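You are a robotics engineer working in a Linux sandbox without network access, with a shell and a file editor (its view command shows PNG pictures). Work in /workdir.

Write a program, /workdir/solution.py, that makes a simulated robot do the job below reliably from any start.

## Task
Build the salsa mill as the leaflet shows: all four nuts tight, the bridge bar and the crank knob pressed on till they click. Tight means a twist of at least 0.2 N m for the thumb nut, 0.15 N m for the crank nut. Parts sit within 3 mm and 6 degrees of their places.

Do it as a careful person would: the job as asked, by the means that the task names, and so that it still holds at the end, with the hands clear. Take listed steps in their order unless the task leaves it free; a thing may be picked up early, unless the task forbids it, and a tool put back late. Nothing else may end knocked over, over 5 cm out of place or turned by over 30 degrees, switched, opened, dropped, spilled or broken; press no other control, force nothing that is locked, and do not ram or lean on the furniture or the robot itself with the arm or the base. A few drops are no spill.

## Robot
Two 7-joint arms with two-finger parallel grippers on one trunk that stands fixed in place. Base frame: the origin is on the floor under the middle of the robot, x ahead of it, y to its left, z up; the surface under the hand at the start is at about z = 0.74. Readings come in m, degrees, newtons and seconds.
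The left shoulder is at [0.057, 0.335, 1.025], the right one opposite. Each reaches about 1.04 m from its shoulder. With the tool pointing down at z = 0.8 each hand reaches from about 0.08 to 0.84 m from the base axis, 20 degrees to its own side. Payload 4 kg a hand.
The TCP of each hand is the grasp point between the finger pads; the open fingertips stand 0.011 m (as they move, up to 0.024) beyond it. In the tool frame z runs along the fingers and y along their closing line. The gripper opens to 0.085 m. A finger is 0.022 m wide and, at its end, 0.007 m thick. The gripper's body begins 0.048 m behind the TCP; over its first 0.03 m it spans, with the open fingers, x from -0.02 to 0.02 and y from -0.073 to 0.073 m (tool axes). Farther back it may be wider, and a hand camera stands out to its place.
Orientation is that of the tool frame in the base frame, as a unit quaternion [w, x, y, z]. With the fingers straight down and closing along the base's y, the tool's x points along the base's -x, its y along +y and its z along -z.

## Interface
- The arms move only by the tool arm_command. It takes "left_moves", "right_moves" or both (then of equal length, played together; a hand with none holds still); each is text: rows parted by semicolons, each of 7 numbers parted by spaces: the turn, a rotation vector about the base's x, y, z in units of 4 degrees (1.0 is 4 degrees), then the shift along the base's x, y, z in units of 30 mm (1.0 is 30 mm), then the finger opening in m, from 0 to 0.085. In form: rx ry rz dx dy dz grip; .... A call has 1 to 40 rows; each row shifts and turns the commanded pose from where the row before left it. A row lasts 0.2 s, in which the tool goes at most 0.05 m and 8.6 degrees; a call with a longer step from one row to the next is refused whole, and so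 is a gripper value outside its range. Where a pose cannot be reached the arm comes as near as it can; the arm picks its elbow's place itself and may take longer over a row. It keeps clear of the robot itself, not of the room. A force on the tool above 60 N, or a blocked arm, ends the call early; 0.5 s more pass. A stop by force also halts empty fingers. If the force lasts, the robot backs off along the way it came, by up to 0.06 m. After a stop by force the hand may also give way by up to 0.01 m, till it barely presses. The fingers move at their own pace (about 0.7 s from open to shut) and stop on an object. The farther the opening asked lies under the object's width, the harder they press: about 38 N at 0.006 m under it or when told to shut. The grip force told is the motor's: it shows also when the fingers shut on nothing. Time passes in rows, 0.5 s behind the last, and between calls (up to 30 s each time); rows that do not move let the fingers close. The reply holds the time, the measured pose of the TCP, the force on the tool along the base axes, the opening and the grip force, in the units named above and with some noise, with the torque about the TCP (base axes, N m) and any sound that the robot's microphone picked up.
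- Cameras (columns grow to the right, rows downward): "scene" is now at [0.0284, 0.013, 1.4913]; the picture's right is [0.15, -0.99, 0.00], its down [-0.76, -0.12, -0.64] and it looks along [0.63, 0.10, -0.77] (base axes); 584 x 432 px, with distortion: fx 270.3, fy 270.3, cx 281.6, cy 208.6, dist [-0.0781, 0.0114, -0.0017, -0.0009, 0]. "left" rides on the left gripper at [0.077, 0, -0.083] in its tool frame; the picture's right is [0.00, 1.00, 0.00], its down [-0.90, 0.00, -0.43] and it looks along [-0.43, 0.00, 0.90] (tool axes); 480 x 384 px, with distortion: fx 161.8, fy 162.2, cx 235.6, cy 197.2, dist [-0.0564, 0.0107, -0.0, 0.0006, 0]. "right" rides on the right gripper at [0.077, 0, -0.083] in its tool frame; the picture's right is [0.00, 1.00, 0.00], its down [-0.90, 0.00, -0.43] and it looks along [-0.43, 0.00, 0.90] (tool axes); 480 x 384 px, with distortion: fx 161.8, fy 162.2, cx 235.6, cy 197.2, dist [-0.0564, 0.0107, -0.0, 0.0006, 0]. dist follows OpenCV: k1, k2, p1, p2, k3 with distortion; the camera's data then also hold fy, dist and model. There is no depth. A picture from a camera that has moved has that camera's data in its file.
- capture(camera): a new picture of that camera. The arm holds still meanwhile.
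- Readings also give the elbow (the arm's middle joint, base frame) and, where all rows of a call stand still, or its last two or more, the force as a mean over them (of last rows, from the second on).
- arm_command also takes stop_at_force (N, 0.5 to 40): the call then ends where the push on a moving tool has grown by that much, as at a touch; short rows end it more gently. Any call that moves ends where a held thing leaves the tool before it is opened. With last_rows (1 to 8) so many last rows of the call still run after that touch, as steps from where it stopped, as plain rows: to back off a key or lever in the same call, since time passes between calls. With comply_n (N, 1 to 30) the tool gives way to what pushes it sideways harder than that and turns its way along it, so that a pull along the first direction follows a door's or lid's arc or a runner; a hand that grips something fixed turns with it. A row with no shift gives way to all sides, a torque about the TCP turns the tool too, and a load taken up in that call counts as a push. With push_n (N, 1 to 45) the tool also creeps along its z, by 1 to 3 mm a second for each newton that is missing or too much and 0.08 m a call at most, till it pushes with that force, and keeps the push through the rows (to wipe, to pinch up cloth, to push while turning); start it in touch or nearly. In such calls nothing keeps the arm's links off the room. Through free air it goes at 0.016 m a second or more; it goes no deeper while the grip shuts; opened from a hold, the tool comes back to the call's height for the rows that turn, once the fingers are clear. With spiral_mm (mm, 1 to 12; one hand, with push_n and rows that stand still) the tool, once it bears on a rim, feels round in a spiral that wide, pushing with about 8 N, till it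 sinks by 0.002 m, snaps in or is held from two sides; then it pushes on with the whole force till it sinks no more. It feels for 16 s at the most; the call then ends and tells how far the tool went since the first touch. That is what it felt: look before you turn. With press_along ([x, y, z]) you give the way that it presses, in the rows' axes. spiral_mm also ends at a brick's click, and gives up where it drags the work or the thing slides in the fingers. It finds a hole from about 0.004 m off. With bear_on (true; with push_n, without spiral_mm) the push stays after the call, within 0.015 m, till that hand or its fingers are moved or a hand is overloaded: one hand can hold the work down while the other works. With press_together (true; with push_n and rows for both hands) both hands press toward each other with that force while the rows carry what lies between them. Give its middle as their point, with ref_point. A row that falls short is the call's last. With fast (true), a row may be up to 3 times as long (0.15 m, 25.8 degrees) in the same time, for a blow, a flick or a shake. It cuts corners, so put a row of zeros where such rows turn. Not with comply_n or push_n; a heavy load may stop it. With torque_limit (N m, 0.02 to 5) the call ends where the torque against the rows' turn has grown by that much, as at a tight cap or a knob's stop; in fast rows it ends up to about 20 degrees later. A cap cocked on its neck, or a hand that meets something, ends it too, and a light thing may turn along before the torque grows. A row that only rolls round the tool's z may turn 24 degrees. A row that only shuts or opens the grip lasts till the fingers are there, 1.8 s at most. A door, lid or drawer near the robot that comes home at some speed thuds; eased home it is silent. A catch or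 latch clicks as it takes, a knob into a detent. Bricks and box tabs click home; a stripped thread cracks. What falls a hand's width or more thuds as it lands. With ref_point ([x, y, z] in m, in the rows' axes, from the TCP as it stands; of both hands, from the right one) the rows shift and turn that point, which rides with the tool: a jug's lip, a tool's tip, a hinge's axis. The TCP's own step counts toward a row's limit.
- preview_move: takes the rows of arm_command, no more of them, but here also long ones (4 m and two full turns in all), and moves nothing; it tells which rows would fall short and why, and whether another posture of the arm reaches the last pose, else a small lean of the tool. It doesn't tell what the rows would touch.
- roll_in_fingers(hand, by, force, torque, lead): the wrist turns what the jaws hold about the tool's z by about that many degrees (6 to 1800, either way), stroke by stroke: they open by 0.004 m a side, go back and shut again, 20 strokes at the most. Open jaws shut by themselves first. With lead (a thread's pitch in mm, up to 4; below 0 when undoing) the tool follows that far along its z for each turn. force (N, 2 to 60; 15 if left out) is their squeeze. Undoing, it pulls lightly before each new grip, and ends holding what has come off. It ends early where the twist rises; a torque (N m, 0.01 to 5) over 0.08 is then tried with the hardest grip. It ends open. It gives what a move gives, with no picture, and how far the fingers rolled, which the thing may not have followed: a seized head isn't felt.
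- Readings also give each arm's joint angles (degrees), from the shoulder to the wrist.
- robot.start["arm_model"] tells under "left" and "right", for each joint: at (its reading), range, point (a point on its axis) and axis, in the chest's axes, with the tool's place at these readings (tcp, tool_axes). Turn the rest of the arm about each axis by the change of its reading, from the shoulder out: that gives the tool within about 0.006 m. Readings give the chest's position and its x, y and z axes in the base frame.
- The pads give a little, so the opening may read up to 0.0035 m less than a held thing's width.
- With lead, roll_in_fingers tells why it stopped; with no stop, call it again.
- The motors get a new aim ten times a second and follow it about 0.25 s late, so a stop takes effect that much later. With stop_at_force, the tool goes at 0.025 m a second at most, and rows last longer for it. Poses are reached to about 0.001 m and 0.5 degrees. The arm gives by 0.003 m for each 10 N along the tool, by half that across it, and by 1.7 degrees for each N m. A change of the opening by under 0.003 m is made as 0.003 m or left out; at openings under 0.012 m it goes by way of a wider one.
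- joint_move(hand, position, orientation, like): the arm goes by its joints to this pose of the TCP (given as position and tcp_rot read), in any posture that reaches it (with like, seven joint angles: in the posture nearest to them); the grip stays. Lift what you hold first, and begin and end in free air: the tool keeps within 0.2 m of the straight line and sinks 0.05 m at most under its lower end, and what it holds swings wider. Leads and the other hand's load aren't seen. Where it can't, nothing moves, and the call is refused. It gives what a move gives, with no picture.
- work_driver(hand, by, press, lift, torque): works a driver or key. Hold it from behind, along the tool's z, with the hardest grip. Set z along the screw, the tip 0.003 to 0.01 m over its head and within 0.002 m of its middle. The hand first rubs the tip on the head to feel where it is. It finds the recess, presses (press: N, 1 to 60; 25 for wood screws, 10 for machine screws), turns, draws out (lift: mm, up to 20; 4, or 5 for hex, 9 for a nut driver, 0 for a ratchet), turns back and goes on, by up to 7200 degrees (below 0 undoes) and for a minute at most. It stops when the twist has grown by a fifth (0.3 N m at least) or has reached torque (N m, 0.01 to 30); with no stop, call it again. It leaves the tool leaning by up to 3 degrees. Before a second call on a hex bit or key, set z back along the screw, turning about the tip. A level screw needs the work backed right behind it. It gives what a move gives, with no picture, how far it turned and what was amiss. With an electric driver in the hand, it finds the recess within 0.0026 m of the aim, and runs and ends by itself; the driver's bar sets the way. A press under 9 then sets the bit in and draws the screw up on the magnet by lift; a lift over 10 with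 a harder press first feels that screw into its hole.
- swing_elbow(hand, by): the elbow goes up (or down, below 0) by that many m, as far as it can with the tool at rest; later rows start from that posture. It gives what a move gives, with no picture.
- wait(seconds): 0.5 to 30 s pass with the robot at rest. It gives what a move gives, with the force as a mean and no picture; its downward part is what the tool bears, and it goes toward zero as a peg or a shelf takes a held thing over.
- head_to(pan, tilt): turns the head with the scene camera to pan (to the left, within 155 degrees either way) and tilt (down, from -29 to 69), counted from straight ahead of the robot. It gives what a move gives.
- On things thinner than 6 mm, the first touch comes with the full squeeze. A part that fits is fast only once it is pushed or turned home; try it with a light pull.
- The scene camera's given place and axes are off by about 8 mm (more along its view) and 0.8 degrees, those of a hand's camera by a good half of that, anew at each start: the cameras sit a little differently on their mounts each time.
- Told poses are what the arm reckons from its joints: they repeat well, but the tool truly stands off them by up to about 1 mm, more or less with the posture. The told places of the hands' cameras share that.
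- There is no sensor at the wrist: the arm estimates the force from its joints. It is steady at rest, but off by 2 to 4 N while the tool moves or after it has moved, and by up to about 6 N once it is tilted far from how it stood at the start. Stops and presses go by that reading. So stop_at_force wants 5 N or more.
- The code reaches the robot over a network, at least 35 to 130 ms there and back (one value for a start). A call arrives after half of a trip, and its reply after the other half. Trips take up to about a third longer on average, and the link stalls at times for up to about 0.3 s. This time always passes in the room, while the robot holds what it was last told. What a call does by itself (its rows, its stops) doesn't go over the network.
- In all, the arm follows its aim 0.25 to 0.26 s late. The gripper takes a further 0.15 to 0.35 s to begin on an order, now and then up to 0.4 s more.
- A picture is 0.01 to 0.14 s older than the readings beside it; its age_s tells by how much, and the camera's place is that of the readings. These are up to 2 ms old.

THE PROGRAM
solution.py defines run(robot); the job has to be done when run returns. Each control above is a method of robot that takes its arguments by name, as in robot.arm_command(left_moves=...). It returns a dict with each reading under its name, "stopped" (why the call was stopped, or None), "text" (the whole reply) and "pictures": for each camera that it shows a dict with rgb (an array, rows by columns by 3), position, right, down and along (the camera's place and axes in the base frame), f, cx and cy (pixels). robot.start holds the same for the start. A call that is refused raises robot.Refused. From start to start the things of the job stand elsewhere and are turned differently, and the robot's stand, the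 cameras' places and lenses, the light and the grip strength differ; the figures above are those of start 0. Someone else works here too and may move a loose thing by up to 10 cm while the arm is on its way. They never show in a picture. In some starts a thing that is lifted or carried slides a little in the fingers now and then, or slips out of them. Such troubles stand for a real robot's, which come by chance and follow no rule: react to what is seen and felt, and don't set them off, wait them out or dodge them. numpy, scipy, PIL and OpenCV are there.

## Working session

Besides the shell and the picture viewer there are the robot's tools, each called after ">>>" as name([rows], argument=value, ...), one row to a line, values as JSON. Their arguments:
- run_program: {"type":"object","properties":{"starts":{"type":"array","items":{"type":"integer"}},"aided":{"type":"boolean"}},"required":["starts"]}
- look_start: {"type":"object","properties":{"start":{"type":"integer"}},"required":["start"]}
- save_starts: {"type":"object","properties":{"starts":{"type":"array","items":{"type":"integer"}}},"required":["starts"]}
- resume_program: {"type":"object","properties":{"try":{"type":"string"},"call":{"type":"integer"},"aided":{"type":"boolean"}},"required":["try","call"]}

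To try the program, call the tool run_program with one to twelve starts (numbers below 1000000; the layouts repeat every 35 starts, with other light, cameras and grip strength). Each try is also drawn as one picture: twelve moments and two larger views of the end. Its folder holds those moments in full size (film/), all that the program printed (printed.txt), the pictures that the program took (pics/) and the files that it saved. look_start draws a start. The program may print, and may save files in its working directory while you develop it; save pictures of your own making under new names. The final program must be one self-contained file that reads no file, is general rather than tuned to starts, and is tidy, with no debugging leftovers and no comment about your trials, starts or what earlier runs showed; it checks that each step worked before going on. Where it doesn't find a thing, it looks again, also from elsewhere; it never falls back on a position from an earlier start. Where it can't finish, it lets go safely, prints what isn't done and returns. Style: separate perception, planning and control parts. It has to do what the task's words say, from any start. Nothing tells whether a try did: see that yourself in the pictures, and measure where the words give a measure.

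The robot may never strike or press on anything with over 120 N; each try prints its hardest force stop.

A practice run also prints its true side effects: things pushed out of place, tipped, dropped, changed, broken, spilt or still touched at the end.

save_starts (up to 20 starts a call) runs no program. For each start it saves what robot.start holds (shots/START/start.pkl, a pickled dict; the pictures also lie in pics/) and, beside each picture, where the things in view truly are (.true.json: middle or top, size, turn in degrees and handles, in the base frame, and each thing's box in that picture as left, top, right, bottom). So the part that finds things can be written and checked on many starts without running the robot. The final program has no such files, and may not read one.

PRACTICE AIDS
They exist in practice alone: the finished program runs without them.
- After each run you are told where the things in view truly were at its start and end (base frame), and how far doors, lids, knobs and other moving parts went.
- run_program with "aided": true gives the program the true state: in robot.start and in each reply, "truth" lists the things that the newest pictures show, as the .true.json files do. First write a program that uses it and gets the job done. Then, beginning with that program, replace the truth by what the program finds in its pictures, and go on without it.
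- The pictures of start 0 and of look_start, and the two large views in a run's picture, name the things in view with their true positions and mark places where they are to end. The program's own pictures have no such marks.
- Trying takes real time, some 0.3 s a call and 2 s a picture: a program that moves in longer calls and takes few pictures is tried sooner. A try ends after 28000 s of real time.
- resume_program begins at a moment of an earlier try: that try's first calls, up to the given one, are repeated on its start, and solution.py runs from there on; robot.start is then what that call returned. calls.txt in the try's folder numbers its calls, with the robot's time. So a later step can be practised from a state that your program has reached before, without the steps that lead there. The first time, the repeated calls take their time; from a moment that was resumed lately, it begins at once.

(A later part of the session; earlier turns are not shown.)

```bash
cd /workdir && cat src/a_geometry.py src/b_shapes.py src/c_models.py
```

```text
"""Builds the salsa mill shown on the leaflet with two arms and their hand cameras.

The file has five parts: geometry, the shapes of the things, perception, planning and
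control, followed by the steps of the job. Lengths are in metres and angles in degrees,
except in the tables of shapes, which are in millimetres.
"""
import itertools

import cv2
import numpy as np
from scipy import ndimage
from scipy.optimize import least_squares
from scipy.spatial.transform import Rotation

# ======================================================================================
# Geometry
# ======================================================================================

MM = 0.001
X_AXIS, Y_AXIS, UP = np.eye(3)
TOOL_DOWN = np.diag([-1.0, 1.0, -1.0])


def norm(v, axis=None):
    return np.linalg.norm(v, axis=axis)


def unit(v):
    v = np.asarray(v, float)
    return v / np.maximum(np.linalg.norm(v, axis=-1, keepdims=True), 1e-12)


def wrap(angle, period=360.0):
    return (angle + period / 2) % period - period / 2


def heading(angle):
    return np.array([np.cos(np.radians(angle)), np.sin(np.radians(angle)), 0.0])


def azimuth(v):
    return np.degrees(np.arctan2(v[1], v[0]))


def angle_between(a, b):
    return np.degrees(np.arctan2(norm(np.cross(a, b)), np.dot(a, b)))


def spin(rotvec):
    """Rotation matrix of a rotation vector in radians."""
    return cv2.Rodrigues(np.asarray(rotvec, float))[0]


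def rotvec_of(R):
    return Rotation.from_matrix(R).as_rotvec()


def turn(axis, angle):
    return spin(unit(axis) * np.radians(angle))


def shortest_turn(a, b):
    """The least rotation that takes direction a to direction b."""
    axis = np.cross(a, b)
    if norm(axis) < 1e-9:
        axis = np.cross(a, X_AXIS if abs(a[0]) < 0.9 else Y_AXIS)
    return turn(axis, angle_between(a, b))


class Pose:
    """A rigid placement: position p and rotation matrix R."""

    def __init__(self, p=(0, 0, 0), R=None):
        self.p = np.array(p, float)
        self.R = np.eye(3) if R is None else np.array(R, float)

    def __matmul__(self, other):
        return Pose(self.p + self.R @ other.p, self.R @ other.R)

    def inverse(self):
        return Pose(-self.R.T @ self.p, self.R.T)

    def apply(self, points):
        return np.asarray(points, float) @ self.R.T + self.p

    def local(self, points):
        return (np.asarray(points, float) - self.p) @ self.R

    def shifted(self, by):
        return Pose(self.p + by, self.R)

    def raised(self, by):
        return self.shifted(UP * by)

    def turned(self, R, about=None):
        about = self.p if about is None else about
        return Pose(about + R @ (self.p - about), R @ self.R)

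    @property
    def axis(self):
        return self.R[:, 2]

    @property
    def tilt(self):
        return angle_between(self.axis, UP)

    @property
    def yaw(self):
        return azimuth((shortest_turn(self.axis, UP) @ self.R)[:, 0])


def upright(p, yaw=0.0):
    return Pose(p, turn(UP, yaw))


def turn_between(a, b):
    """The angle by which two poses differ."""
    return np.degrees(norm(rotvec_of(a.R @ b.R.T)))


# ======================================================================================
# Shapes
# ======================================================================================

class Lathe:
    """A body of revolution about a line parallel to z; its (radius, z) outline runs anticlockwise."""

    def __init__(self, outline, at=(0, 0)):
        self.outline = np.array(outline, float) * MM
        self.at = np.array([at[0], at[1], 0.0]) * MM
        start, end = self.outline, np.roll(self.outline, -1, axis=0)
        self.normals = unit((end - start)[:, ::-1] * [1, -1])
        real = (start[:, 0] > 0) | (end[:, 0] > 0)
        self.start, self.end, self.face_normals = start[real], end[real], self.normals[real]

    def ring(self, radius, z, step):
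        count = max(10, int(2 * np.pi * radius / step))
        angles = (np.arange(count) + 0.5) * 2 * np.pi / count
        outward = np.c_[np.cos(angles), np.sin(angles), np.zeros(count)]
        return self.at + outward * radius + UP * z, outward

    def creases(self, step):
        """Points, tangents and the normals of the two faces along each sharp edge."""
        for (radius, z), before, after in zip(self.outline, np.roll(self.normals, 1, axis=0), self.normals):
            if radius > 0 and before @ after < 0.995:
                points, outward = self.ring(radius, z, step)
                yield (points, np.cross(UP, outward), outward * before[0] + UP * before[1],
                       outward * after[0] + UP * after[1])

    def silhouettes(self, eye, step):
        """Points, tangents and normals of the lines where the curved faces turn away from the eye."""
        eye = eye - self.at
        for a, b, (n_r, n_z) in zip(self.start, self.end, self.face_normals):
            length = norm(b - a)
            if n_r < 0.3 or length < 2 * MM:
                continue
            cosine = (a[0] - (eye[2] - a[1]) * n_z / n_r) / max(norm(eye[:2]), 1e-9)
            if abs(cosine) > 0.98:
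                continue
            count = max(1, int(length / step))
            radius, z = (a + (b - a) * ((np.arange(count) + 0.5) / count)[:, None]).T
            for side in (-1, 1):
                outward = heading(azimuth(eye) + side * np.degrees(np.arccos(cosine)))
                tangent = (outward * (b - a)[0] + UP * (b - a)[1]) / length
                yield (self.at + radius[:, None] * outward + z[:, None] * UP, np.tile(tangent, (count, 1)),
                       np.tile(outward * n_r + UP * n_z, (count, 1)))

    def first_hit(self, eye, rays):
        """For each ray, the multiple of it at which it first meets the body (inf if it never does)."""
        eye = eye - self.at
        (r0, z0), (r1, z1) = self.start.T, self.end.T
        flat = np.abs(z1 - z0) < 1e-7
        dd, de, dz = (rays[:, :2] ** 2).sum(1)[:, None], (rays[:, :2] @ eye[:2])[:, None], rays[:, 2:]
        ee = eye[:2] @ eye[:2]
        best = np.full(len(rays), np.inf)
        with np.errstate(all="ignore"):
            if flat.any():
                t = (z0[flat] - eye[2]) / dz
                r2 = dd * t * t + 2 * de * t + ee
                hit = (t > 0) & (r2 >= np.minimum(r0, r1)[flat] ** 2) & (r2 <= np.maximum(r0, r1)[flat] ** 2)
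                best = np.where(hit, t, np.inf).min(1)
            r0, z0, r1, z1 = r0[~flat], z0[~flat], r1[~flat], z1[~flat]
            slope = (r1 - r0) / (z1 - z0)
            at_eye = r0 + slope * (eye[2] - z0)
            a, b, c = dd - (slope * dz) ** 2, de - at_eye * slope * dz, ee - at_eye ** 2
            root = np.sqrt(b * b - a * c)
            for t in ((-b - root) / a, (-b + root) / a):
                z = eye[2] + t * dz
                hit = (t > 0) & (z >= np.minimum(z0, z1)) & (z <= np.maximum(z0, z1))
                best = np.minimum(best, np.where(hit, t, np.inf).min(1))
        return best

    def surface(self, step):
        rings = []
        for a, b in zip(self.start, self.end):
            for share in np.linspace(0, 1, int(norm(b - a) / step) + 1, endpoint=False):
                rings.append(self.ring(*(a + (b - a) * share), step)[0])
        return np.vstack(rings)


class Box:
    """A cuboid, given by its middle, its full size and its rotation."""

    def __init__(self, middle, size, R=None):
        self.pose = Pose(np.array(middle, float) * MM, R)
        self.half = np.array(size, float) * MM / 2

    def creases(self, step):
        R = self.pose.R
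        for i, j, k in ((0, 1, 2), (1, 2, 0), (2, 0, 1)):
            count = int(2 * self.half[i] / step)
            along = ((np.arange(count) + 0.5) / max(count, 1) * 2 - 1)[:, None] * self.half[i] * R[:, i]
            for sign_j, sign_k in itertools.product((-1, 1), repeat=2):
                n_j, n_k = sign_j * R[:, j], sign_k * R[:, k]
                points = self.pose.p + along + n_j * self.half[j] + n_k * self.half[k]
                yield points, np.tile(R[:, i], (count, 1)), np.tile(n_j, (count, 1)), np.tile(n_k, (count, 1))

    def silhouettes(self, eye, step):
        return ()

    def first_hit(self, eye, rays):
        eye, rays = self.pose.local(eye), rays @ self.pose.R
        with np.errstate(all="ignore"):
            one, other = (-self.half - eye) / rays, (self.half - eye) / rays
        enter, leave = np.minimum(one, other).max(1), np.maximum(one, other).min(1)
        return np.where((enter <= leave) & (enter > 0), enter, np.inf)

    def surface(self, step):
        ticks = [np.linspace(-h, h, int(2 * h / step) + 2) for h in self.half]
        grid = np.stack(np.meshgrid(*ticks), axis=-1).reshape(-1, 3)
        return self.pose.apply(grid[(np.abs(grid) > self.half - 1e-9).any(1)])

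    def distance(self, points):
        beyond = np.abs(self.pose.local(points)) - self.half
        return norm(np.maximum(beyond, 0), axis=1) + np.minimum(beyond.max(1), 0)

    def corners(self):
        return self.pose.apply(np.array(list(itertools.product((-1, 1), repeat=3))) * self.half)


def tube(inner, outer, z0, z1, at=(0, 0)):
    return Lathe([(inner, z0), (outer, z0), (outer, z1), (inner, z1)], at)


def pin(radius, z0, z1, at=(0, 0), chamfer=0.0):
    top = [(radius, z1 - chamfer), (radius - chamfer, z1)] if chamfer else [(radius, z1)]
    return Lathe([(0, z0), (radius, z0), *top, (0, z1)], at)


class Shape:
    """A rigid thing: solid bodies, and openings whose top edges show on its upper faces."""

    def __init__(self, bodies, openings=(), step=2.0):
        self.bodies, self.step = list(bodies), step * MM
        edges = [edge for body in self.bodies for edge in body.creases(self.step)]
        for opening in openings:
            edges += [(p, t, np.tile(UP, (len(p), 1)), np.tile(UP, (len(p), 1)))
                      for p, t, n1, n2 in opening.creases(self.step * 0.6)
                      if len(p) and max(n1[0, 2], n2[0, 2]) > 0.9]
        self.points, self.tangents, self.normals_1, self.normals_2 = map(np.vstack, zip(*edges))
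        self.cloud = np.vstack([body.surface(4 * MM) for body in self.bodies])
        self.middle = (self.cloud.min(0) + self.cloud.max(0)) / 2
        self.radius = norm(self.cloud - self.middle, axis=1).max()

    def first_hit(self, eye, rays):
        hits = np.full(len(rays), np.inf)
        near = norm(np.cross(unit(rays), self.middle - eye), axis=1) < self.radius + MM
        if near.any():
            hits[near] = np.min([body.first_hit(eye, rays[near]) for body in self.bodies], axis=0)
        return hits

    def edges(self, eye):
        """The edges that an eye sees: points, tangents, outward normals and which of them are outlines."""
        to_eye = unit(eye - self.points)
        facing_1, facing_2 = (self.normals_1 * to_eye).sum(1), (self.normals_2 * to_eye).sum(1)
        outline = (facing_1 > 0.02) != (facing_2 > 0.02)
        sharp = ((self.normals_1 * self.normals_2).sum(1) < 0.9) | (self.normals_1[:, 2] + self.normals_2[:, 2] > 1.999)
        keep = outline | (sharp & (facing_1 > 0.02))
        parts = [(self.points[keep], self.tangents[keep], unit(self.normals_1 + self.normals_2)[keep], outline[keep])]
        parts += [(*line, np.ones(len(line[0]), bool))
                  for body in self.bodies for line in body.silhouettes(eye, self.step)]
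        points, tangents, normals, outline = map(np.concatenate, zip(*parts))
        seen = self.first_hit(eye, points + normals * 0.3 * MM - eye) > 1
        return points[seen], tangents[seen], normals[seen], outline[seen]


ROD_CIRCLE = 80
RODS = [tuple(ROD_CIRCLE * heading(a)[:2]) for a in (90, 210, 330)]



def nut_shape(bore, collar, head):
    return Shape([Lathe([(bore, 0), (collar, 0), (collar, 6), (head, 6), (head, 16), (bore, 16)])], step=1.2)


SHAPES = {
    "base": Shape([Lathe([(0, 0), (97, 0), (100, 3.5), (100, 19.5), (0, 19.5)]), tube(39.3, 42.5, 19.5, 23.5),
                   *[pin(4, 19.5, 148, at, 1.2) for at in RODS]], step=3),
    "bowl": Shape([Lathe([(0, 0), (36, 0), (50, 30), (50, 58), (46.4, 58), (46.4, 30), (31, 6), (0, 6)])], step=3),
    "leg": Shape([tube(4.7, 10.8, 0, 100)]),
    "ring": Shape([Lathe([(55, 0), (71, 0), (71, 8), (57, 8), (55, 6)]), *[tube(5, 12.6, 0, 8, at) for at in RODS],
                   *[Box((x, y, 12), (6, 5, 8)) for x in (-67, 67) for y in (-10, 10)]], step=2.5),
    "thumb nut": nut_shape(4.4, 8, 12.5),
    "hopper": Shape([Lathe([(43.6, 0), (52, 0), (54, 3), (54, 20), (61, 20), (61, 23), (57, 24), (67.6, 60),
                            (64.5, 60), (51.2, 20), (51.2, 4), (43.6, 4)]),
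                     *[Box((x, 0, 58.5), (25, 23.6, 3)) for x in (-77.5, 77.5)],
                     *[pin(3, 60, 74, (x, 0), 1) for x in (-80, 80)],
                     *[Box((x, 0, 23), (14, 10, 5)) for x in (-64, 64)]], step=3),
    "sieve": Shape([pin(49.3, 0, 3), pin(7.7, 3, 26, chamfer=1.5)], step=2.5),
    "rotor": Shape([Lathe([(9.3, 0), (13, 0), (13, 30), (0, 30), (0, 26), (9.3, 26)]), pin(6.2, 30, 66),
                    Box((0, 0, 70), (8, 8, 8)), pin(2.4, 74, 86, chamfer=0.7),
                    *[Box((28 * side, 0, 8.6), (34, 25.8, 2.6), turn(X_AXIS, 32 * side)) for side in (-1, 1)]]),
    "spring": Shape([tube(7.4, 9.8, 0, 22)], step=1.2),
    "bar": Shape([Box((0, 0, 4), (180, 26, 8))], [pin(7.5, 0, 8), *[pin(3.7, 0, 8, (x, 0)) for x in (-80, 80)]]),
    "crank": Shape([Box((32, 0, 4), (86, 22, 8)), pin(3.7, 8, 32, (64, 0), 1)], [Box((0, 0, 4), (9.3, 9.3, 8))],
                   step=1.5),
    "knob": Shape([Lathe([(4.5, 0), (10.3, 0), (10.8, 23), (14, 33), (14, 38), (8.5, 44), (0, 44), (0, 26),
                          (4.5, 26)])], step=1.5),
    "crank nut": nut_shape(3.6, 8, 13.2),
}


def tip_depth(opening):
    """How far the fingertips stand beyond the TCP; the fingers swing on links."""
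    link = 57 * MM
    return 24.3 * MM - link + np.sqrt(link ** 2 - (opening / 2 - 6 * MM) ** 2)


def hand_boxes(opening):
    """The gripper with its camera and wrist as boxes in the tool frame; the two pads come first."""
    half, tip = opening / 2 / MM, tip_depth(opening) / MM
    pads, links = [], []
    for side in (-1, 1):
        pads.append(Box((0, side * (half + 3.6), tip - 19), (22, 7.2, 38)))
        links.append(Box((0, side * (half + 10), tip - 23), (22, 6.5, 36)))
        links.append(Box((0, side * (half + 16), tip - 47.5), (28, 30, 13)))
        for (y0, z0), (y1, z1), width in (((half + 27, tip - 50), (57 + half / 5, -62 - half * 0.6), 36),
                                          ((half + 7, tip - 44), (13, -68), 39)):
            slant = turn(X_AXIS, np.degrees(np.arctan2(z1 - z0, side * (y1 - y0))))
            links.append(Box((0, side * (y0 + y1) / 2, (z0 + z1) / 2),
                             (width, np.hypot(y1 - y0, z1 - z0) + 10, 13), slant))
    body = [Box((0, 0, -60), (40, 58, 24)), Box((0, 0, -85), (40, 112, 30)), Box((0, 0, -130), (76, 76, 64)),
            Box((-44, 0, -102), (29, 36, 41)), Box((53, 0, -153), (40, 98, 30)), Box((0, 0, -250), (84, 84, 180)),
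            Box((70, 0, -104), (56, 30, 44))]
    return pads + links + body
```

```bash
cd /workdir && cat src/d_view.py src/e_calibrate.py
```

```text
# ======================================================================================
# Perception: pictures
# ======================================================================================

NOMINAL_MOUNT = Pose([0.077, 0, -0.083], turn(Y_AXIS, -25.5) @ turn(UP, 90))


class View:
    """One picture with the place of its camera and whatever of the hand stands in its way.

    A hand camera is placed from the TCP reading, so that what it sees is in the frame the arm moves in.
    """

    def __init__(self, picture, tcp=None, opening=None, mount=NOMINAL_MOUNT):
        self.rgb = np.ascontiguousarray(picture["rgb"])
        axes = Rotation.from_matrix(np.array([picture["right"], picture["down"], picture["along"]]).T).as_matrix()
        self.tool = None if tcp is None else Pose(tcp, axes @ NOMINAL_MOUNT.R.T)
        self.pose = Pose(picture["position"], axes) if tcp is None else self.tool @ mount
        self.matrix = np.array([[picture["f"], 0, picture["cx"]],
                                [0, picture.get("fy", picture["f"]), picture["cy"]], [0, 0, 1.0]])
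        self.distortion = np.array(picture.get("dist", np.zeros(5)), float)
        self.hand = [] if tcp is None else hand_boxes(opening)[:-1]
        red, green, blue = np.moveaxis(cv2.GaussianBlur(self.rgb.astype(np.float32), (0, 0), 0.5), 2, 0)
        self.channels = np.dstack([(red + 2 * green + blue) / 4, (red - green) * 0.9, ((red + green) / 2 - blue) * 0.8])

    def project(self, points):
        """Pixels of points; those behind the camera or far off its axis come out far outside."""
        local = self.pose.local(points).reshape(-1, 3)
        x, y = (local[:, :2] / np.maximum(local[:, 2:], 1e-3)).T
        r2 = x * x + y * y
        k1, k2, p1, p2, k3 = self.distortion
        gain = 1 + r2 * (k1 + r2 * (k2 + r2 * k3))
        u = (x * gain + 2 * p1 * x * y + p2 * (r2 + 2 * x * x)) * self.matrix[0, 0] + self.matrix[0, 2]
        v = (y * gain + p1 * (r2 + 2 * y * y) + 2 * p2 * x * y) * self.matrix[1, 1] + self.matrix[1, 2]
        return np.where(((local[:, 2] > 0.01) & (r2 < 5))[:, None], np.c_[u, v], -1000.0)

    def bearings(self, pixels):
        """Unit rays through pixels, in the camera's axes."""
        flat = cv2.undistortPointsIter(np.array(pixels, float).reshape(-1, 1, 2), self.matrix, self.distortion,
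                                       None, None, (cv2.TERM_CRITERIA_COUNT, 25, 0)).reshape(-1, 2)
        return unit(np.c_[flat, np.ones(len(flat))])

    def at_height(self, pixels, z):
        rays = self.bearings(pixels) @ self.pose.R.T
        return self.pose.p + rays * ((z - self.pose.p[2]) / np.minimum(rays[:, 2], -1e-3))[:, None]

    def shows(self, points, others=()):
        """Which points lie in the picture, hidden neither by the hand nor by other (shape, pose) pairs."""
        pixels = self.project(points)
        seen = ((pixels > 4) & (pixels < np.array(self.rgb.shape[1::-1]) - 5)).all(1)
        blockers = [(box, self.tool) for box in self.hand] + list(others)
        for body, pose in blockers:
            if seen.any():
                eye = pose.local(self.pose.p)
                seen[seen] = body.first_hit(eye, pose.local(points[seen]) - eye) > 0.99
        return seen


def sample(image, pixels):
    """Interpolates an image at an array of pixel positions (rows, columns, 2)."""
    return cv2.remap(image, pixels.astype(np.float32), None, cv2.INTER_CUBIC, borderMode=cv2.BORDER_REPLICATE)


class Edges:
    """The visible edges of a posed shape in some views, with the contrast steps found across each.

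    For every edge point, `offsets` and `strengths` list the steps along its normal in the picture,
    and `motion` tells how many pixels it moves along that normal for a small shift and turn of the shape.
    """

    PEAKS = 5
    HALF_CONTRAST = 7.0

    def __init__(self, shape, pose, views, reach, others=()):
        self.centre = pose.apply(shape.middle)
        found = [self.measure(shape, pose, view, reach, others, index) for index, view in enumerate(views)]
        found = [part for part in found if part is not None]
        self.count = sum(len(part[0]) for part in found)
        if self.count:
            (self.motion, self.offsets, self.strengths, self.outline, self.pixels, self.across, self.points,
             self.view_index) = map(np.concatenate, zip(*found))

    def measure(self, shape, pose, view, reach, others, index):
        points, tangents, normals, outline = shape.edges(pose.local(view.pose.p))
        points, tangents, normals = pose.apply(points), tangents @ pose.R.T, normals @ pose.R.T
        pixels = view.project(points)
        slopes = np.stack([(view.project(points + step) - pixels) / 1e-4 for step in np.eye(3) * 1e-4], axis=2)
        along = np.einsum("nij,nj->ni", slopes, tangents)
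        keep = view.shows(points, others) & (norm(along, axis=1) > 0.2 * norm(slopes, axis=(1, 2)))
        if not keep.any():
            return None
        points, normals, outline, pixels, slopes, along = (a[keep] for a in (points, normals, outline, pixels, slopes,
                                                                             unit(along)))
        across = along[:, ::-1] * [1, -1]
        per_shift = np.einsum("ni,nij->nj", across, slopes)
        outward = np.where((per_shift * normals).sum(1) < 0, -1.0, 1.0)[:, None]
        across, per_shift = across * outward, per_shift * outward
        steps = np.arange(-reach - 1.25, reach + 1.3, 0.5)
        line = pixels[:, None] + steps[None, :, None] * across[:, None]
        profile = sum(sample(view.channels, line + side * along[:, None]) for side in (-1, 0, 1)) / 3
        slope = norm(profile[:, 3:] - profile[:, :-3], axis=2) / 1.5
        left, middle, right = slope[:, :-2], slope[:, 1:-1], slope[:, 2:]
        height = np.where((middle >= left) & (middle > right), middle, 0)
        place = steps[1:-4] + 0.75 + 0.25 * (left - right) / np.minimum(left - 2 * middle + right, -1e-6)
        best = np.argsort(-height, axis=1)[:, :self.PEAKS]
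        height, place = np.take_along_axis(height, best, 1), np.take_along_axis(place, best, 1)
        strength = height ** 2 / (height ** 2 + self.HALF_CONTRAST ** 2)
        motion = np.c_[per_shift, np.cross(points - self.centre, per_shift)]
        return (motion, np.where(height > 0, place, 99), strength, outline, pixels, across, points,
                np.full(len(points), index))

    def support(self, blur, changes=None):
        """Per edge point (and per candidate change of pose), how well a contrast step backs it: 0 to 1."""
        moved = np.zeros((1, self.count)) if changes is None else changes @ self.motion.T
        miss = (self.offsets[None] - moved[..., None]).astype(np.float32) / blur
        return (self.strengths * np.exp(-0.5 * np.minimum(miss * miss, 50))).max(2)

    def solve(self, prior, offset, blurs, change):
        """The small change of pose that best explains the steps, under a Gaussian prior on it."""
        for blur in blurs:
            miss = self.offsets - (self.motion @ change)[:, None]
            weights = self.strengths * np.exp(-0.5 * np.minimum((miss / blur) ** 2, 50))
            weights /= weights.sum(1, keepdims=True) + 0.25
            scale = 0.25 / blur ** 2
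            information = (self.motion * weights.sum(1)[:, None]).T @ self.motion * scale + prior
            pull = self.motion.T @ (weights * self.offsets).sum(1) * scale - prior @ offset
            change = np.linalg.solve(information, pull)
        return change


def moved_by(pose, centre, change):
    return pose.turned(spin(change[3:]), centre).shifted(change[:3])


def looseness(xy, z, tilt, yaw, R=np.eye(3)):
    """The information matrix of a prior with these spreads, in the axes R; xy and tilt may be pairs."""
    spread = np.r_[np.broadcast_to(xy, 2), z, np.radians(np.broadcast_to(tilt, 2)), np.radians(yaw)]
    axes = np.kron(np.eye(2), R)
    return axes @ np.diag(1 / spread ** 2) @ axes.T


def refine(shape, pose, views, prior, others=(), blurs=(2.0, 1.0, 0.6), anchor=None):
    """Draws a pose onto the edges in the views; returns it with the share of its edges that are backed."""
    anchor = anchor or pose
    for blur in blurs:
        edges = Edges(shape, pose, views, 2.5 * blur + 1, others)
        if edges.count < 12:
            return pose, 0.0
        offset = np.r_[edges.centre - anchor.apply(shape.middle), rotvec_of(pose.R @ anchor.R.T)]
        change = edges.solve(prior, offset, [blur] * 3 + [blur * 0.8] * 3, np.zeros(6))
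        pose = moved_by(pose, edges.centre, change)
    return pose, np.average(edges.support(0.7, change[None])[0], weights=1 + edges.outline)


def texture_features(view):
    """Bearings and descriptors of the textured spots in the part of a picture that the fingers leave free."""
    grey = cv2.resize(cv2.cvtColor(view.rgb, cv2.COLOR_RGB2GRAY), None, fx=2, fy=2, interpolation=cv2.INTER_CUBIC)
    free = np.zeros(grey.shape, np.uint8)
    free[:int(len(grey) * 0.6)] = 255
    finder = cv2.SIFT_create(1200, contrastThreshold=0.02, enable_precise_upscale=True)
    spots, descriptors = finder.detectAndCompute(grey, free)
    if len(spots) < 2:
        return np.zeros((0, 3)), np.zeros((0, 128), np.float32)
    pixels = (np.array([spot.pt for spot in spots]) + 0.5) / 2 - 0.5
    return view.bearings(pixels), np.sqrt(descriptors / descriptors.sum(1, keepdims=True)).astype(np.float32)


def calibrate_mount(views):
    """Where a hand camera truly sits on its tool, from spots matched between views.

    Returns the mount and the spread of its position.
    """
    features = [texture_features(view) for view in views]
    matches = [(i, j, *features[i][0][best.queryIdx], *features[j][0][best.trainIdx])
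               for i, j in itertools.combinations(range(len(views)), 2)
               if len(features[i][0]) and len(features[j][0]) and norm(views[i].pose.p - views[j].pose.p) > 0.03
               for best, second in cv2.BFMatcher().knnMatch(features[i][1], features[j][1], k=2)
               if best.distance < 0.75 * second.distance]
    if len(matches) < 30:
        return NOMINAL_MOUNT, np.inf
    matches = np.array(matches)
    first, second = matches[:, :2].astype(int).T
    nominal = [view.tool @ NOMINAL_MOUNT for view in views]
    places, axes = np.array([pose.p for pose in nominal]), np.array([pose.R for pose in nominal])
    spread = np.array([4 * MM, 4 * MM, 7 * MM, 0.01, 0.01, 0.01])

    def crossing(error):
        """Per match: by how many pixels its two rays miss each other, their range, and where they meet."""
        eyes, turns = places + axes @ (error * spread)[:3], axes @ spin((error * spread)[3:])
        a = np.einsum("nij,nj->ni", turns[first], matches[:, 2:5])
        b = np.einsum("nij,nj->ni", turns[second], matches[:, 5:8])
        baseline = eyes[second] - eyes[first]
        plane_a, plane_b, both = np.cross(baseline, b), np.cross(a, baseline), np.cross(a, b)
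        miss = (a * plane_a).sum(1) / np.sqrt((plane_a ** 2 + plane_b ** 2).sum(1)) * views[0].matrix[0, 0]
        reach = (plane_a * both).sum(1) / np.maximum((both ** 2).sum(1), 1e-12)
        return miss, reach, eyes[first] + a * reach[:, None]

    error = np.zeros(6)
    miss, reach, _ = crossing(error)
    usable = (np.abs(miss) < 12) & (reach > 0.05) & (reach < 0.6)
    for scale in (3, 1, 0.4, 0.25):
        fit = least_squares(lambda e: np.r_[crossing(e)[0][usable], 0.1 * e], error, loss="cauchy", f_scale=scale)
        error = fit.x
    doubt = 0.3 * np.sqrt(np.diag(np.linalg.pinv(fit.jac.T @ fit.jac))) * spread
    return NOMINAL_MOUNT @ Pose((error * spread)[:3], spin((error * spread)[3:])), norm(doubt[:3])
```

```bash
cd /workdir && cat src/k_reach.py src/p_arm.py tools/devx.py tools/x1.py
```

```text
# ======================================================================================
# Planning: reach and paths
# ======================================================================================

def lean_and_yaw(R):
    """Splits a tool rotation into a lean from straight down (a rotation vector) and a yaw."""
    lean = shortest_turn(-UP, R[:, 2])
    return rotvec_of(lean), azimuth((lean.T @ R @ TOOL_DOWN)[:, 0])


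def tool_rotation(yaw, lean=(0, 0, 0)):
    return spin(lean) @ turn(UP, yaw) @ TOOL_DOWN


def lean_toward(direction, angle):
    """The lean that swings the fingers from straight down toward a level direction."""
    return unit(np.cross(-UP, direction)) * np.radians(angle)


def interpolate(start, end, count, extra_turns=0):
    """Poses from start (left out) to end, with lean and yaw changing evenly."""
    (lean_0, yaw_0), (lean_1, yaw_1) = lean_and_yaw(start.R), lean_and_yaw(end.R)
    yaw_change = wrap(yaw_1 - yaw_0) + 360 * extra_turns
    return [Pose(start.p + (end.p - start.p) * share,
                 tool_rotation(yaw_0 + yaw_change * share, lean_0 + (lean_1 - lean_0) * share))
            for share in np.arange(1, count + 1) / count]


class Reach:
    """A shoulder-elbow-wrist model of one arm with its elbow up, to judge poses before asking the robot."""

    def __init__(self, model, chest):
        points = chest.apply(model["point"])
        self.shoulder = points[1]
        self.upper, self.fore = norm(points[3] - points[1]), norm(points[5] - points[3])
        self.hand = norm(chest.apply(model["tcp"]) - points[5])
        self.roll_sense = np.sign(np.dot(model["axis"][6], model["tool_axes"][2]))
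        self.longest = self.upper + self.fore - 6 * MM
        self.shortest = np.sqrt(self.upper ** 2 + self.fore ** 2
                                + 2 * self.upper * self.fore * np.cos(np.radians(model["range"][3][1] - 4)))

    def posture(self, tool):
        """Span from shoulder to wrist, the elbow's place, and the wrist's twist, bend and roll."""
        wrist = tool.p - self.hand * tool.axis
        span = norm(wrist - self.shoulder)
        outward = (wrist - self.shoulder) / span
        along = min((self.upper ** 2 - self.fore ** 2 + span ** 2) / (2 * span), self.upper)
        elbow = (self.shoulder + outward * along
                 + unit(UP - outward * outward[2]) * np.sqrt(max(self.upper ** 2 - along ** 2, 0)))
        forearm, hinge = unit(wrist - elbow), unit(np.cross(UP, outward))
        wrist_hinge = unit(np.cross(forearm, tool.axis))
        twist = np.degrees(np.arctan2(np.cross(hinge, wrist_hinge) @ forearm, hinge @ wrist_hinge))
        roll = np.degrees(np.arctan2(np.cross(-wrist_hinge, tool.R[:, 1]) @ tool.axis, -wrist_hinge @ tool.R[:, 1]))
        return span, elbow, twist, angle_between(forearm, tool.axis), roll

    def strain(self, tool):
        """0 for an easy pose, more near the arm's limits, inf beyond them."""
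        span, _, twist, bend, roll = self.posture(tool)
        if not (self.shortest < span < self.longest and 10 < bend < 110 and abs(twist) < 125 and abs(roll) < 160):
            return np.inf
        excess = np.array([(span - self.longest + 0.035) / 0.025, (self.shortest + 0.04 - span) / 0.03,
                           (30 - bend) / 15, (bend - 95) / 15, (abs(twist) - 70) / 40, (abs(roll) - 125) / 25])
        return float((np.maximum(excess, 0) ** 2).sum())

    def route(self, start, roll, waypoints, step, turn_step):
        """Dense poses through the waypoints, turning the way round that keeps the last joint in its range."""
        poses = []
        for end in waypoints:
            options = []
            for extra in (0, -1, 1) if turn_between(start, end) > 20 or norm(end.p - start.p) > 0.15 else (0,):
                samples = [start] + interpolate(start, end, 12, extra)
                rolls = roll + np.cumsum(wrap(np.diff([self.posture(pose)[4] for pose in samples])))
                swept = sum(turn_between(a, b) for a, b in zip(samples, samples[1:]))
                options.append((20 * max(abs(rolls[-1]) - 170, 0) + swept, swept, extra, rolls[-1]))
            _, swept, extra, roll = min(options)
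            count = max(1, int(np.ceil(max(norm(end.p - start.p) / step, swept / turn_step))))
            poses += interpolate(start, end, count, extra)
            start = end
        return poses


# ======================================================================================
# Control
# ======================================================================================

FULL_OPENING = 0.085


class Setback(Exception):
    """A step did not go as planned; the job may look again and retry."""


class Link:
    """The connection to the robot; keeps its latest readings and what it has heard."""

    def __init__(self, robot):
        self.robot, self.readings, self.heard = robot, robot.start, []

    def call(self, name, **arguments):
        try:
            reply = getattr(self.robot, name)(**arguments)
        except self.robot.Refused as refusal:
            raise Setback(f"{name} was refused: {refusal}") from refusal
        if "left_position" in reply:
            self.readings = reply
        return reply


class Arm:
    """One arm with its gripper and camera."""

    def __init__(self, link, name):
        self.link, self.name = link, name
        start = link.robot.start
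        self.reach = Reach(start["arm_model"][name], Pose(start["chest position"], np.array(start["chest axes"]).T))
        self.mount = NOMINAL_MOUNT
        self.asked = min(self.opening, FULL_OPENING)
        self.aim = self.pose

    def reading(self, key):
        return self.link.readings[f"{self.name}_{key}"]

    @property
    def pose(self):
        w, x, y, z = self.reading("tcp_rot")
        return Pose(self.reading("position"), Rotation.from_quat([x, y, z, w]).as_matrix())

    @property
    def opening(self):
        return self.reading("gripper_width")

    @property
    def force(self):
        return np.array(self.reading("wrist_force"))

    @property
    def roll(self):
        return self.reading("joint angles")[6] * self.reach.roll_sense

    def rows(self, start, poses):
        rows = []
        for before, after in zip([start] + poses, poses):
            numbers = [*np.degrees(rotvec_of(after.R @ before.R.T)) / 4, *(after.p - before.p) / 0.03, self.asked]
            rows.append(" ".join(f"{number:.5f}" for number in numbers))
        return "; ".join(rows)

    def play(self, poses, **options):
        """Runs through dense poses; tells whether they ran to their end."""
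        for first in range(0, len(poses), 40):
            chunk = poses[first:first + 40]
            reply = self.link.call("arm_command", **{f"{self.name}_moves": self.rows(self.aim, chunk)}, **options)
            self.aim = chunk[-1]
            ended_early = bool(reply["stopped"]) or "out of reach" in reply["text"]
            if ended_early or "push_n" in options or "comply_n" in options:
                self.aim = self.pose
            if ended_early:
                return False
        return True

    def move(self, *waypoints, step=0.04, turn_step=7.5, **options):
        return self.play(self.reach.route(self.aim, self.roll, waypoints, step, turn_step), **options)

    def grip(self, opening):
        self.asked = float(np.clip(opening, 0, FULL_OPENING))
        self.play([self.aim])

    def rest(self, seconds=0.5):
        self.link.call("wait", seconds=seconds)

    def look(self):
        self.rest()
        picture = self.link.call("capture", camera=self.name)["pictures"][self.name]
        return View(picture, self.reading("position"), self.opening, self.mount)


# ---- development only ----
import pickle, os, time
np.set_printoptions(precision=4, suppress=True, linewidth=170)
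_call = Link.call
def _logged(self, name, **kw):
    r = _call(self, name, **kw)
    self.n = getattr(self, 'n', 0) + 1
    if r.get('truth'): self.truth = r['truth']
    if name != 'preview_move' and name != 'capture':
        h = 'left' if 'left_moves' in kw or kw.get('hand') == 'left' else 'right' if 'right_moves' in kw or 'hand' in kw else getattr(self, 'h', 'left')
        self.h = h
        extra = [l for l in r['text'].split('\n') if not l.startswith(('left_', 'right_', 't:', 'chest', 'head', 'left joints allow', 'right joints allow'))]
        opts = {k: v for k, v in kw.items() if not k.endswith('_moves')}
        with open('trace.txt', 'a') as f:
            print(f"#{self.n} t={r['t']:.0f} {h[0]} {name[:4]} {opts or ''} p={np.array(r[h+'_position'])} F={r[h+'_wrist_force']} T={r[h+'_torque']} w={r[h+'_gripper_width']} gf={r[h+'_gripper_force']} q={[round(x) for x in r[h+'_joint angles']]}", extra or '', file=f)
    if name == 'capture':
        h = kw['camera']; os.makedirs('v', exist_ok=True); a = getattr(self, 'arms', {}).get(h)
        pickle.dump({'pic': r['pictures'][h], 'tcp': self.readings.get(h+'_position'), 'w': self.readings.get(h+'_gripper_width'), 'hand': h,
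                     'mount': a and (a.mount.p, a.mount.R), 'truth': r.get('truth')}, open(f'v/{self.n:04d}.pkl', 'wb'))
    return r
Link.call = _logged
_init = Arm.__init__
def _init2(self, link, name, *a):
    _init(self, link, name, *a); link.arms = {**getattr(link, 'arms', {}), name: self}
Arm.__init__ = _init2
def note(link, *a):
    with open('trace.txt', 'a') as f: print(f'== #{getattr(link, "n", 0)}', *a, file=f)
def travel(a, target, z=0.99):
    p = a.aim
    way = [Pose([*p.p[:2], z], p.R)] if p.p[2] < z-0.002 else []
    way += [Pose([*target.p[:2], max(z, target.p[2])], target.R), target]
    if not a.move(*way): note(a.link, 'SHORT')
def things(link, name): return [t for t in link.truth if t['name'] == name]
def calib(a, c):
    out = unit(np.r_[(c-a.reach.shoulder)[:2], 0]); az = azimuth(out); side = np.cross(UP, out); views = []
    sg = 1 if a.name == 'left' else -1
    for yaw, lean, off, z in ((45, (0, 0), (0.0, 0), .93), (110, (0, 0), (-0.0, 0.03), .93), (150, (25, 0), (0.0, 0), .93), (180, (0, 0), (-0.06, 0), .99), (200, (0, 25), (-0.03, 0.0), .94), (250, (0, 0), (0, -0.03), .93), (310, (10, -15), (0.0, 0), .93)):
        l = lean_toward(out, lean[0])+lean_toward(side, lean[1])
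        t = Pose([*(c+out*off[0]+side*off[1])[:2], z], tool_rotation(az+sg*yaw, l))
        while not np.isfinite(a.reach.strain(t)) and a.reach.posture(t)[0] > 0.7: t = t.shifted(-out*0.01)
        a.move(t); note(a.link, 'roll pred', a.reach.posture(t)[2:], a.roll); views.append(a.look())
    a.mount, sd = calibrate_mount(views); note(a.link, 'mount', (a.mount.p*1e3).round(2), np.degrees(rotvec_of(NOMINAL_MOUNT.R.T@a.mount.R)), sd*1e3)
    for v in views: v.pose = v.tool@a.mount
    return views
def park(a):
    s = 1 if a.name == 'left' else -1
    travel(a, Pose([0.36, s*0.42, 1.05], tool_rotation(180+s*15)), 1.03)
def settle(a, t, tol=0.6*MM):
    for k in range(3):
        e = t.p-a.pose.p; note(a.link, 'settle', (e*1e3).round(1))
        if norm(e[:2]) < tol: break
        a.play([a.aim.shifted(e*[1, 1, 0])]*2)
FLAT = looseness(.004, .0003, .2, 3)
def pick(a, name, P, G, w_open, w_close, z=0.99):
    a.asked = w_open
    travel(a, (P@G).raised(0.04), z); v = a.look()
    Q, sc = refine(SHAPES[name], P, [v], FLAT); note(a.link, name, 'seen', sc, ((Q.p-P.p)*1e3).round(1), Q.yaw-P.yaw)
    a.move(Q@G, step=0.015); settle(a, Q@G); a.grip(w_close); a.rest(); hold = a.pose.inverse()@Q
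    a.move(a.aim.raised(0.045), step=0.015)
    return inhand(a, name, hold)
def inhand(a, name, hold):
    v = a.look(); fits = []
    for dz in (0, 7, 14, 25):
        Q, sc = refine(SHAPES[name], (v.tool@hold).raised(-dz*MM), [v], looseness((.0005, .001), .002, 3, 3, v.tool.R), blurs=(2.5, 1.5, 1, .6)); fits.append((sc-dz*.003-.1*(dz>0), dz, Q))
    sc, _, Q = max(fits); h = v.tool.inverse()@Q
    note(a.link, name, 'inhand', round(sc, 2), (hold.p*1e3).round(1), (h.p*1e3).round(1), np.degrees(rotvec_of(h.R@hold.R.T)).round(1))
    return h
def put(a, name, hold, goal, above, w_open, force=10, hover=0.015, over=0.003):
    t = goal@hold.inverse()
    travel(a, t.raised(above+hover), max(0.99, t.p[2]+above+hover)); hold = inhand(a, name, hold); t = goal@hold.inverse()
    a.move(t.raised(above+0.003), step=0.01); settle(a, t.raised(above+0.003))
    a.move(a.aim.raised(-above-0.003-over), step=0.005, stop_at_force=force)
    note(a.link, name, 'seated?', ((a.pose.p-t.p)*1e3).round(1))
    if w_open is not None:
        a.grip(w_open); a.move(a.aim.raised(0.05), step=0.015)
    return t
def top(x, y, z, yaw, width, lean=(0, 0, 0)):
    """grasp with the fingertips at height z (mm) of the part"""
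    R = tool_rotation(yaw, lean); return Pose(np.array([x, y, z])*MM-R[:, 2]*tip_depth(width), R)
def tpose(t, off=(0, 0)): return upright([*t['centre'][:2], t['foot_top_z'][0]], t['yaw'])@Pose([off[0], off[1], 0])
def resume(robot):
    s0 = pickle.load(open('/workdir/shots/9/start.pkl', 'rb')); st = pickle.load(open('/workdir/tools/state9.pkl', 'rb'))
    for k in ('arm_model', 'chest position', 'chest axes'): robot.start.setdefault(k, s0[k])
    link = Link(robot); L, R = Arm(link, 'left'), Arm(link, 'right')
    L.mount, R.mount = Pose(*st['left']), Pose(*st['right'])
    T0 = LV9
    return link, L, R, Pose(*st['B']), lambda n: [t for t in T0 if t['name'] == n]
LV9 = pickle.load(open('/workdir/runs/008_start9/v/0127.pkl', 'rb'))['truth']
def tp(t, off=(0, 0)): return tpose(t, off).raised(-0.0015)
def tru(link, name): note(link, name, [(t['centre'], t['yaw'], t['tilt']) for t in link.truth if t['name'] == name])
def screw(a, torque, n=3, by=1800):
    for k in range(n):
        r = a.link.call('roll_in_fingers', hand=a.name, by=by, lead=1.25, torque=torque); a.aim = a.pose; a.asked = a.opening
        if 'stopped:' in r['text'] or r['stopped']: break
    note(a.link, 'keys', {k: v for k, v in r.items() if not k.startswith(('left', 'right', 'chest', 'head', 'text', 'truth'))})
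```

```bash
cd /workdir && cat tools/lab.py tools/mkdata.py tools/sv.py tools/tr.sh tools/mk.sh exp.py; ls runs; ls runs/015_start3 runs/015_start3/v | head -60
```

```text
import sys, glob, pickle, os
sys.path.insert(0,'/workdir/tools')
_src=''.join(open(f).read() for f in sorted(glob.glob('/workdir/src/*.py')))
exec(compile(_src,'/workdir/build_src.py','exec')); open('/workdir/build_src.py','w').write(_src)
from mont import mont
np.set_printoptions(precision=4, suppress=True, linewidth=170)
def q2R(q): return Rotation.from_quat([q[1], q[2], q[3], q[0]]).as_matrix()
CAL4=pickle.load(open('/workdir/tools/cal4.pkl','rb'))
def V4(run,n,h):
    q=pickle.load(open(glob.glob(f'/workdir/runs/{run}*/{n}.pkl')[0],'rb')); r=q['r']; q['pic']['position']=q['pic']['position']-np.array({'left':(.2,1.5,-.4),'right':(-.2,-.3,.7)}[h])*1e-3
    v=View(q['pic'],Pose(CAL4[h][:3],spin(CAL4[h][3:])),View(q['pic']).told@Pose([.077,0,-.083],turn(Y_AXIS,-25.5)@turn(UP,90)).inverse(),r.get(h+'_gripper_width',0.085)); v.name=n; return v
def overlay(view,items,size=460,pad=1.12,gain=1.15,draw=True,centre=None,half=None,label=None):
    if centre is None:
        uv=np.vstack([view.project(p.apply(s.cloud)) for s,p in items[:1]]); uv=uv[uv[:,0]>-500]
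        if not len(uv): uv=np.array([[0,0],[480,384]])
        centre=(uv.min(0)+uv.max(0))/2; half=min(max((uv.max(0)-uv.min(0)).max()/2*pad+3,12),260)
    k=size/2/half
    M=np.array([[k,0,size/2-k*centre[0]],[0,k,size/2-k*centre[1]]])
    im=cv2.convertScaleAbs(cv2.warpAffine(view.rgb[:,:,::-1],M,(size,size),flags=cv2.INTER_CUBIC),alpha=gain)
    for s,p in (items if draw else []):
        P,_,_,o=s.edges(p.local(view.pose.p)); P=p.apply(P); ok=view.shows(P,[(a,b) for a,b in items if b is not p])
        for q,oo in zip(view.project(P[ok])@M[:,:2].T+M[:,2],o[ok]):
            cv2.circle(im,(int(q[0]*8),int(q[1]*8)),8,(0,255,0) if oo else (255,200,0),-1,cv2.LINE_AA,3)
    cv2.putText(im,label or getattr(view,'name',''),(4,16),0,0.55,(255,0,255),2)
    return im
def fit_circle(views,shape,pose,r,z,at=(0,0),fixz=False):
    out=[]
    for blur in (1.5,1.0,0.6,0.5):
        A=[];O=[];S=[]
        class C:
            middle=np.zeros(3)
            def edges(s,eye):
                P,o=Lathe([(0,0),(1,0),(0,1)],at).ring(r*MM,z*MM,1*MM)
                ok=shape.first_hit(eye,P-eye)>1-0.003/np.linalg.norm(eye-P,axis=1)
                return P[ok],np.cross(UP,o)[ok],o[ok],np.ones(ok.sum(),bool)
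        e=Edges(C(),pose,views,2.5*blur+1)
        if e.count<10: return '(-)'
        o=pose.local(e.points)-[at[0]*MM,at[1]*MM,0]; o[:,2]=0; o=unit(o)@pose.R.T
        J=np.c_[(e.motion[:,:3]*o).sum(1),e.motion[:,:3]@pose.axis]*MM; x=np.zeros(2)
        for it in range(8):
            w=e.strengths*np.exp(-0.5*((e.offsets-(J@x)[:,None])/blur)**2); w/=w.sum(1,keepdims=True)+0.25
            x=np.linalg.solve((J*w.sum(1)[:,None]).T@J+np.diag([1e-3,1e6 if fixz else 1e-1]),J.T@(w*e.offsets).sum(1))
        r+=x[0]; z+=x[1]
    return f'({r:.1f},{z:.1f}|{w.sum(1).mean():.2f})'
def LV(run,n,mount=None):
    q=pickle.load(open(glob.glob(f'/workdir/runs/{run}*/v/{n:04d}.pkl')[0],'rb'))
    m=mount or (Pose(*q['mount']) if q['mount'] else NOMINAL_MOUNT)
    v=View(q['pic'],q['tcp'],q['w'],m) if q['hand']!='scene' else View(q['pic']); v.name=f'{run[:3]}:{n}'; v.truth=q['truth']; v.arm=q['hand']; v.w=q['w']; return v
def raw(v,s=1.0,gain=1.15):
    im=cv2.convertScaleAbs(cv2.resize(v.rgb[:,:,::-1],None,fx=s,fy=s,interpolation=cv2.INTER_CUBIC),alpha=gain); cv2.putText(im,getattr(v,'name',''),(4,16),0,0.55,(255,0,255),2); return im
def show(ims,cols=3,out='m'):
    mont(ims,f'/workdir/view/{out}.png',cols)
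NAMES={'mill base':'base','catch bowl':'bowl','mill leg':'leg','carrier ring':'ring','hopper':'hopper','sieve disc':'sieve','paddle rotor':'rotor','coil spring':'spring','crank arm':'crank','thumb nut':'thumb nut','bridge bar':'bar','crank nut':'crank nut','crank knob':'knob'}
def data(s):
    D=pickle.load(open('/workdir/tools/data.pkl','rb'))[s]; V=[]
    for f in sorted(glob.glob(f"/workdir/runs/{D['run']}/v/*.pkl")):
        q=pickle.load(open(f,'rb'))
        if q['hand']!='scene':
            v=View(q['pic'],q['tcp'],q['w'],Pose(*D[q['hand']])); v.name=f"{s}:{int(f[-8:-4])}"; v.arm=q['hand']; V.append(v)
    return V,[dict(t,kind=NAMES[t['name']]) for t in D['truth'] if t['name'] in NAMES]
STARTS=[0,1,2,3,4,5,6,7,11,13,14,15,16,17,18,19]
def tpose(t):
    off={'ring':(0,-.011),'crank':(-.032,0)}.get(t['kind'],(0,0))
    return upright([*t['centre'][:2], t['foot_top_z'][0]], t['yaw'])@Pose([off[0], off[1], 0])
import sys; sys.path.insert(0,'/workdir/tools')
from lab import *
import time
D={}
for d in sorted(glob.glob('/workdir/runs/01[45]_start*')):
    run=os.path.basename(d); s=int(run.split('start')[1])
    vs=[LV(run+'/../'+run,int(os.path.basename(f)[:4])) if 0 else None for f in []]
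    recs=[pickle.load(open(f,'rb')) for f in sorted(glob.glob(d+'/v/*.pkl'))]
    truth={}
    for q in recs:
        for t in q['truth'] or []: truth[(t['name'],tuple(np.round(t['centre'],2)))]=t
    out={'truth':list(truth.values()),'run':run}; line=f'{s:2d} n={len(truth)}'
    for h in ('left','right'):
        V=[View(q['pic'],q['tcp'],q['w']) for q in recs if q['hand']==h]; t0=time.time()
        m,sd=calibrate_mount(V); dt=time.time()-t0; m1,sd1=calibrate_mount(V[:-5]); m2,sd2=calibrate_mount(V[-5:])
        out[h]=(m.p,m.R); f=lambda a:str(((a.p-m.p)*1e3).round(1))
        line+=f' | {((m.p-NOMINAL_MOUNT.p)*1e3).round(1)} {sd*1e3:.1f} surv{f(m1)} {sd1*1e3:.1f} base{f(m2)} {sd2*1e3:.1f}'
    print(line.replace('  ',' '),round(dt,1),flush=True); D[s]=out
pickle.dump(D,open('/workdir/tools/data.pkl','wb'))
import sys; sys.path.insert(0,'/workdir/tools')
from lab import *
import argparse
a=argparse.ArgumentParser(); a.add_argument('run'); a.add_argument('n',nargs='+',type=int); a.add_argument('-c',type=int,default=3); a.add_argument('-s',type=float,default=1.2); a.add_argument('--crop',type=int,nargs=4); a.add_argument('-g',type=float,default=1.15)
a=a.parse_args()
if os.path.exists('/workdir/view/m.png'): os.remove('/workdir/view/m.png')
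ims=[]
for n in a.n:
    v=LV(a.run,n)
    if a.crop: v.rgb=v.rgb[a.crop[1]:a.crop[3],a.crop[0]:a.crop[2]]
    ims.append(raw(v,a.s,a.g))
show(ims,a.c)
#!/bin/bash
# compact trace: tr.sh RUN [from-line]
f=$(ls -d /workdir/runs/$1*/trace.txt | head -1)
tail -n +${2:-1} $f | grep -vE ' wait |settle' | sed -E "s/ q=\[[^]]*\]//; s/; the commanded pose now lies on the row's line, as far along as the tool got//; s/the force on the tool changed by as much as was asked/FORCE/; s/ \((left|right) hand\)//; s/arm_ +//; s/np.float64//g" | cut -c1-${3:-330}
#!/bin/bash
cd /workdir; cat src/*.py "$@" > solution.py; python3 -m py_compile solution.py && echo built
SURVEY = [(0.45, 0.42, 65, 0, 0), (0.60, 0.17, 110, 10, 0), (0.68, 0.31, 175, 20, 0), (0.58, 0.45, 240, 5, 15), (0.42, 0.17, 290, -10, 5)]
def run(robot):
    link = Link(robot); link.truth = robot.start['truth']; L, R = Arm(link, 'left'), Arm(link, 'right')
    B = tpose(things(link, 'mill base')[0])
    for a, s in ((L, 1), (R, -1)):
        a.move(Pose([0.36, s*0.45, 1.08], tool_rotation(s*60)))
    link.call('capture', camera='scene')
    for a, s in ((L, 1), (R, -1)):
        for x, y, yaw, lx, ly in SURVEY:
            a.move(Pose([x, 0.05+s*y, 0.98], tool_rotation(s*yaw, lean_toward(X_AXIS, lx)+lean_toward(Y_AXIS, s*ly)))); a.look()
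        c = B.p; out = unit(np.r_[(c-a.reach.shoulder)[:2], 0]); az = azimuth(out); side = np.cross(UP, out)
        for yaw, lean, z in ((305, (10, -15), .94), (240, (0, 10), .94), (180, (28, 0), .94), (115, (0, 0), .94), (50, (8, 0), .94)):
            t = Pose([*c[:2], z], tool_rotation(az+s*yaw, lean_toward(out, lean[0])+lean_toward(side, lean[1])))
            while a.reach.posture(t)[0] > 0.715: t = t.shifted(-out*0.01)
            a.move(t); a.look()
        a.move(a.aim.raised(0.06), Pose([0.36, s*0.45, 1.08], tool_rotation(s*60)))
002_start1
003_start4
004_start4
005_start4
006_start4
007_start4
008_start12
008_start9
009_start9
010_start9
011_start9
012_start9
013_start12
013_start9
014_start0
014_start1
014_start2
014_start4
015_start11
015_start13
015_start14
015_start15
015_start16
015_start17
015_start18
015_start19
015_start3
015_start5
015_start6
015_start7
runs/015_start3:
calls.txt
film
film.png
pics
printed.txt
solution.py
trace.txt
v

runs/015_start3/v:
0003.pkl
0006.pkl
0009.pkl
0012.pkl
0015.pkl
0018.pkl
0021.pkl
0024.pkl
0027.pkl
0030.pkl
0033.pkl
0037.pkl
0040.pkl
0043.pkl
0046.pkl
0049.pkl
0052.pkl
0055.pkl
0058.pkl
0061.pkl
0064.pkl
```

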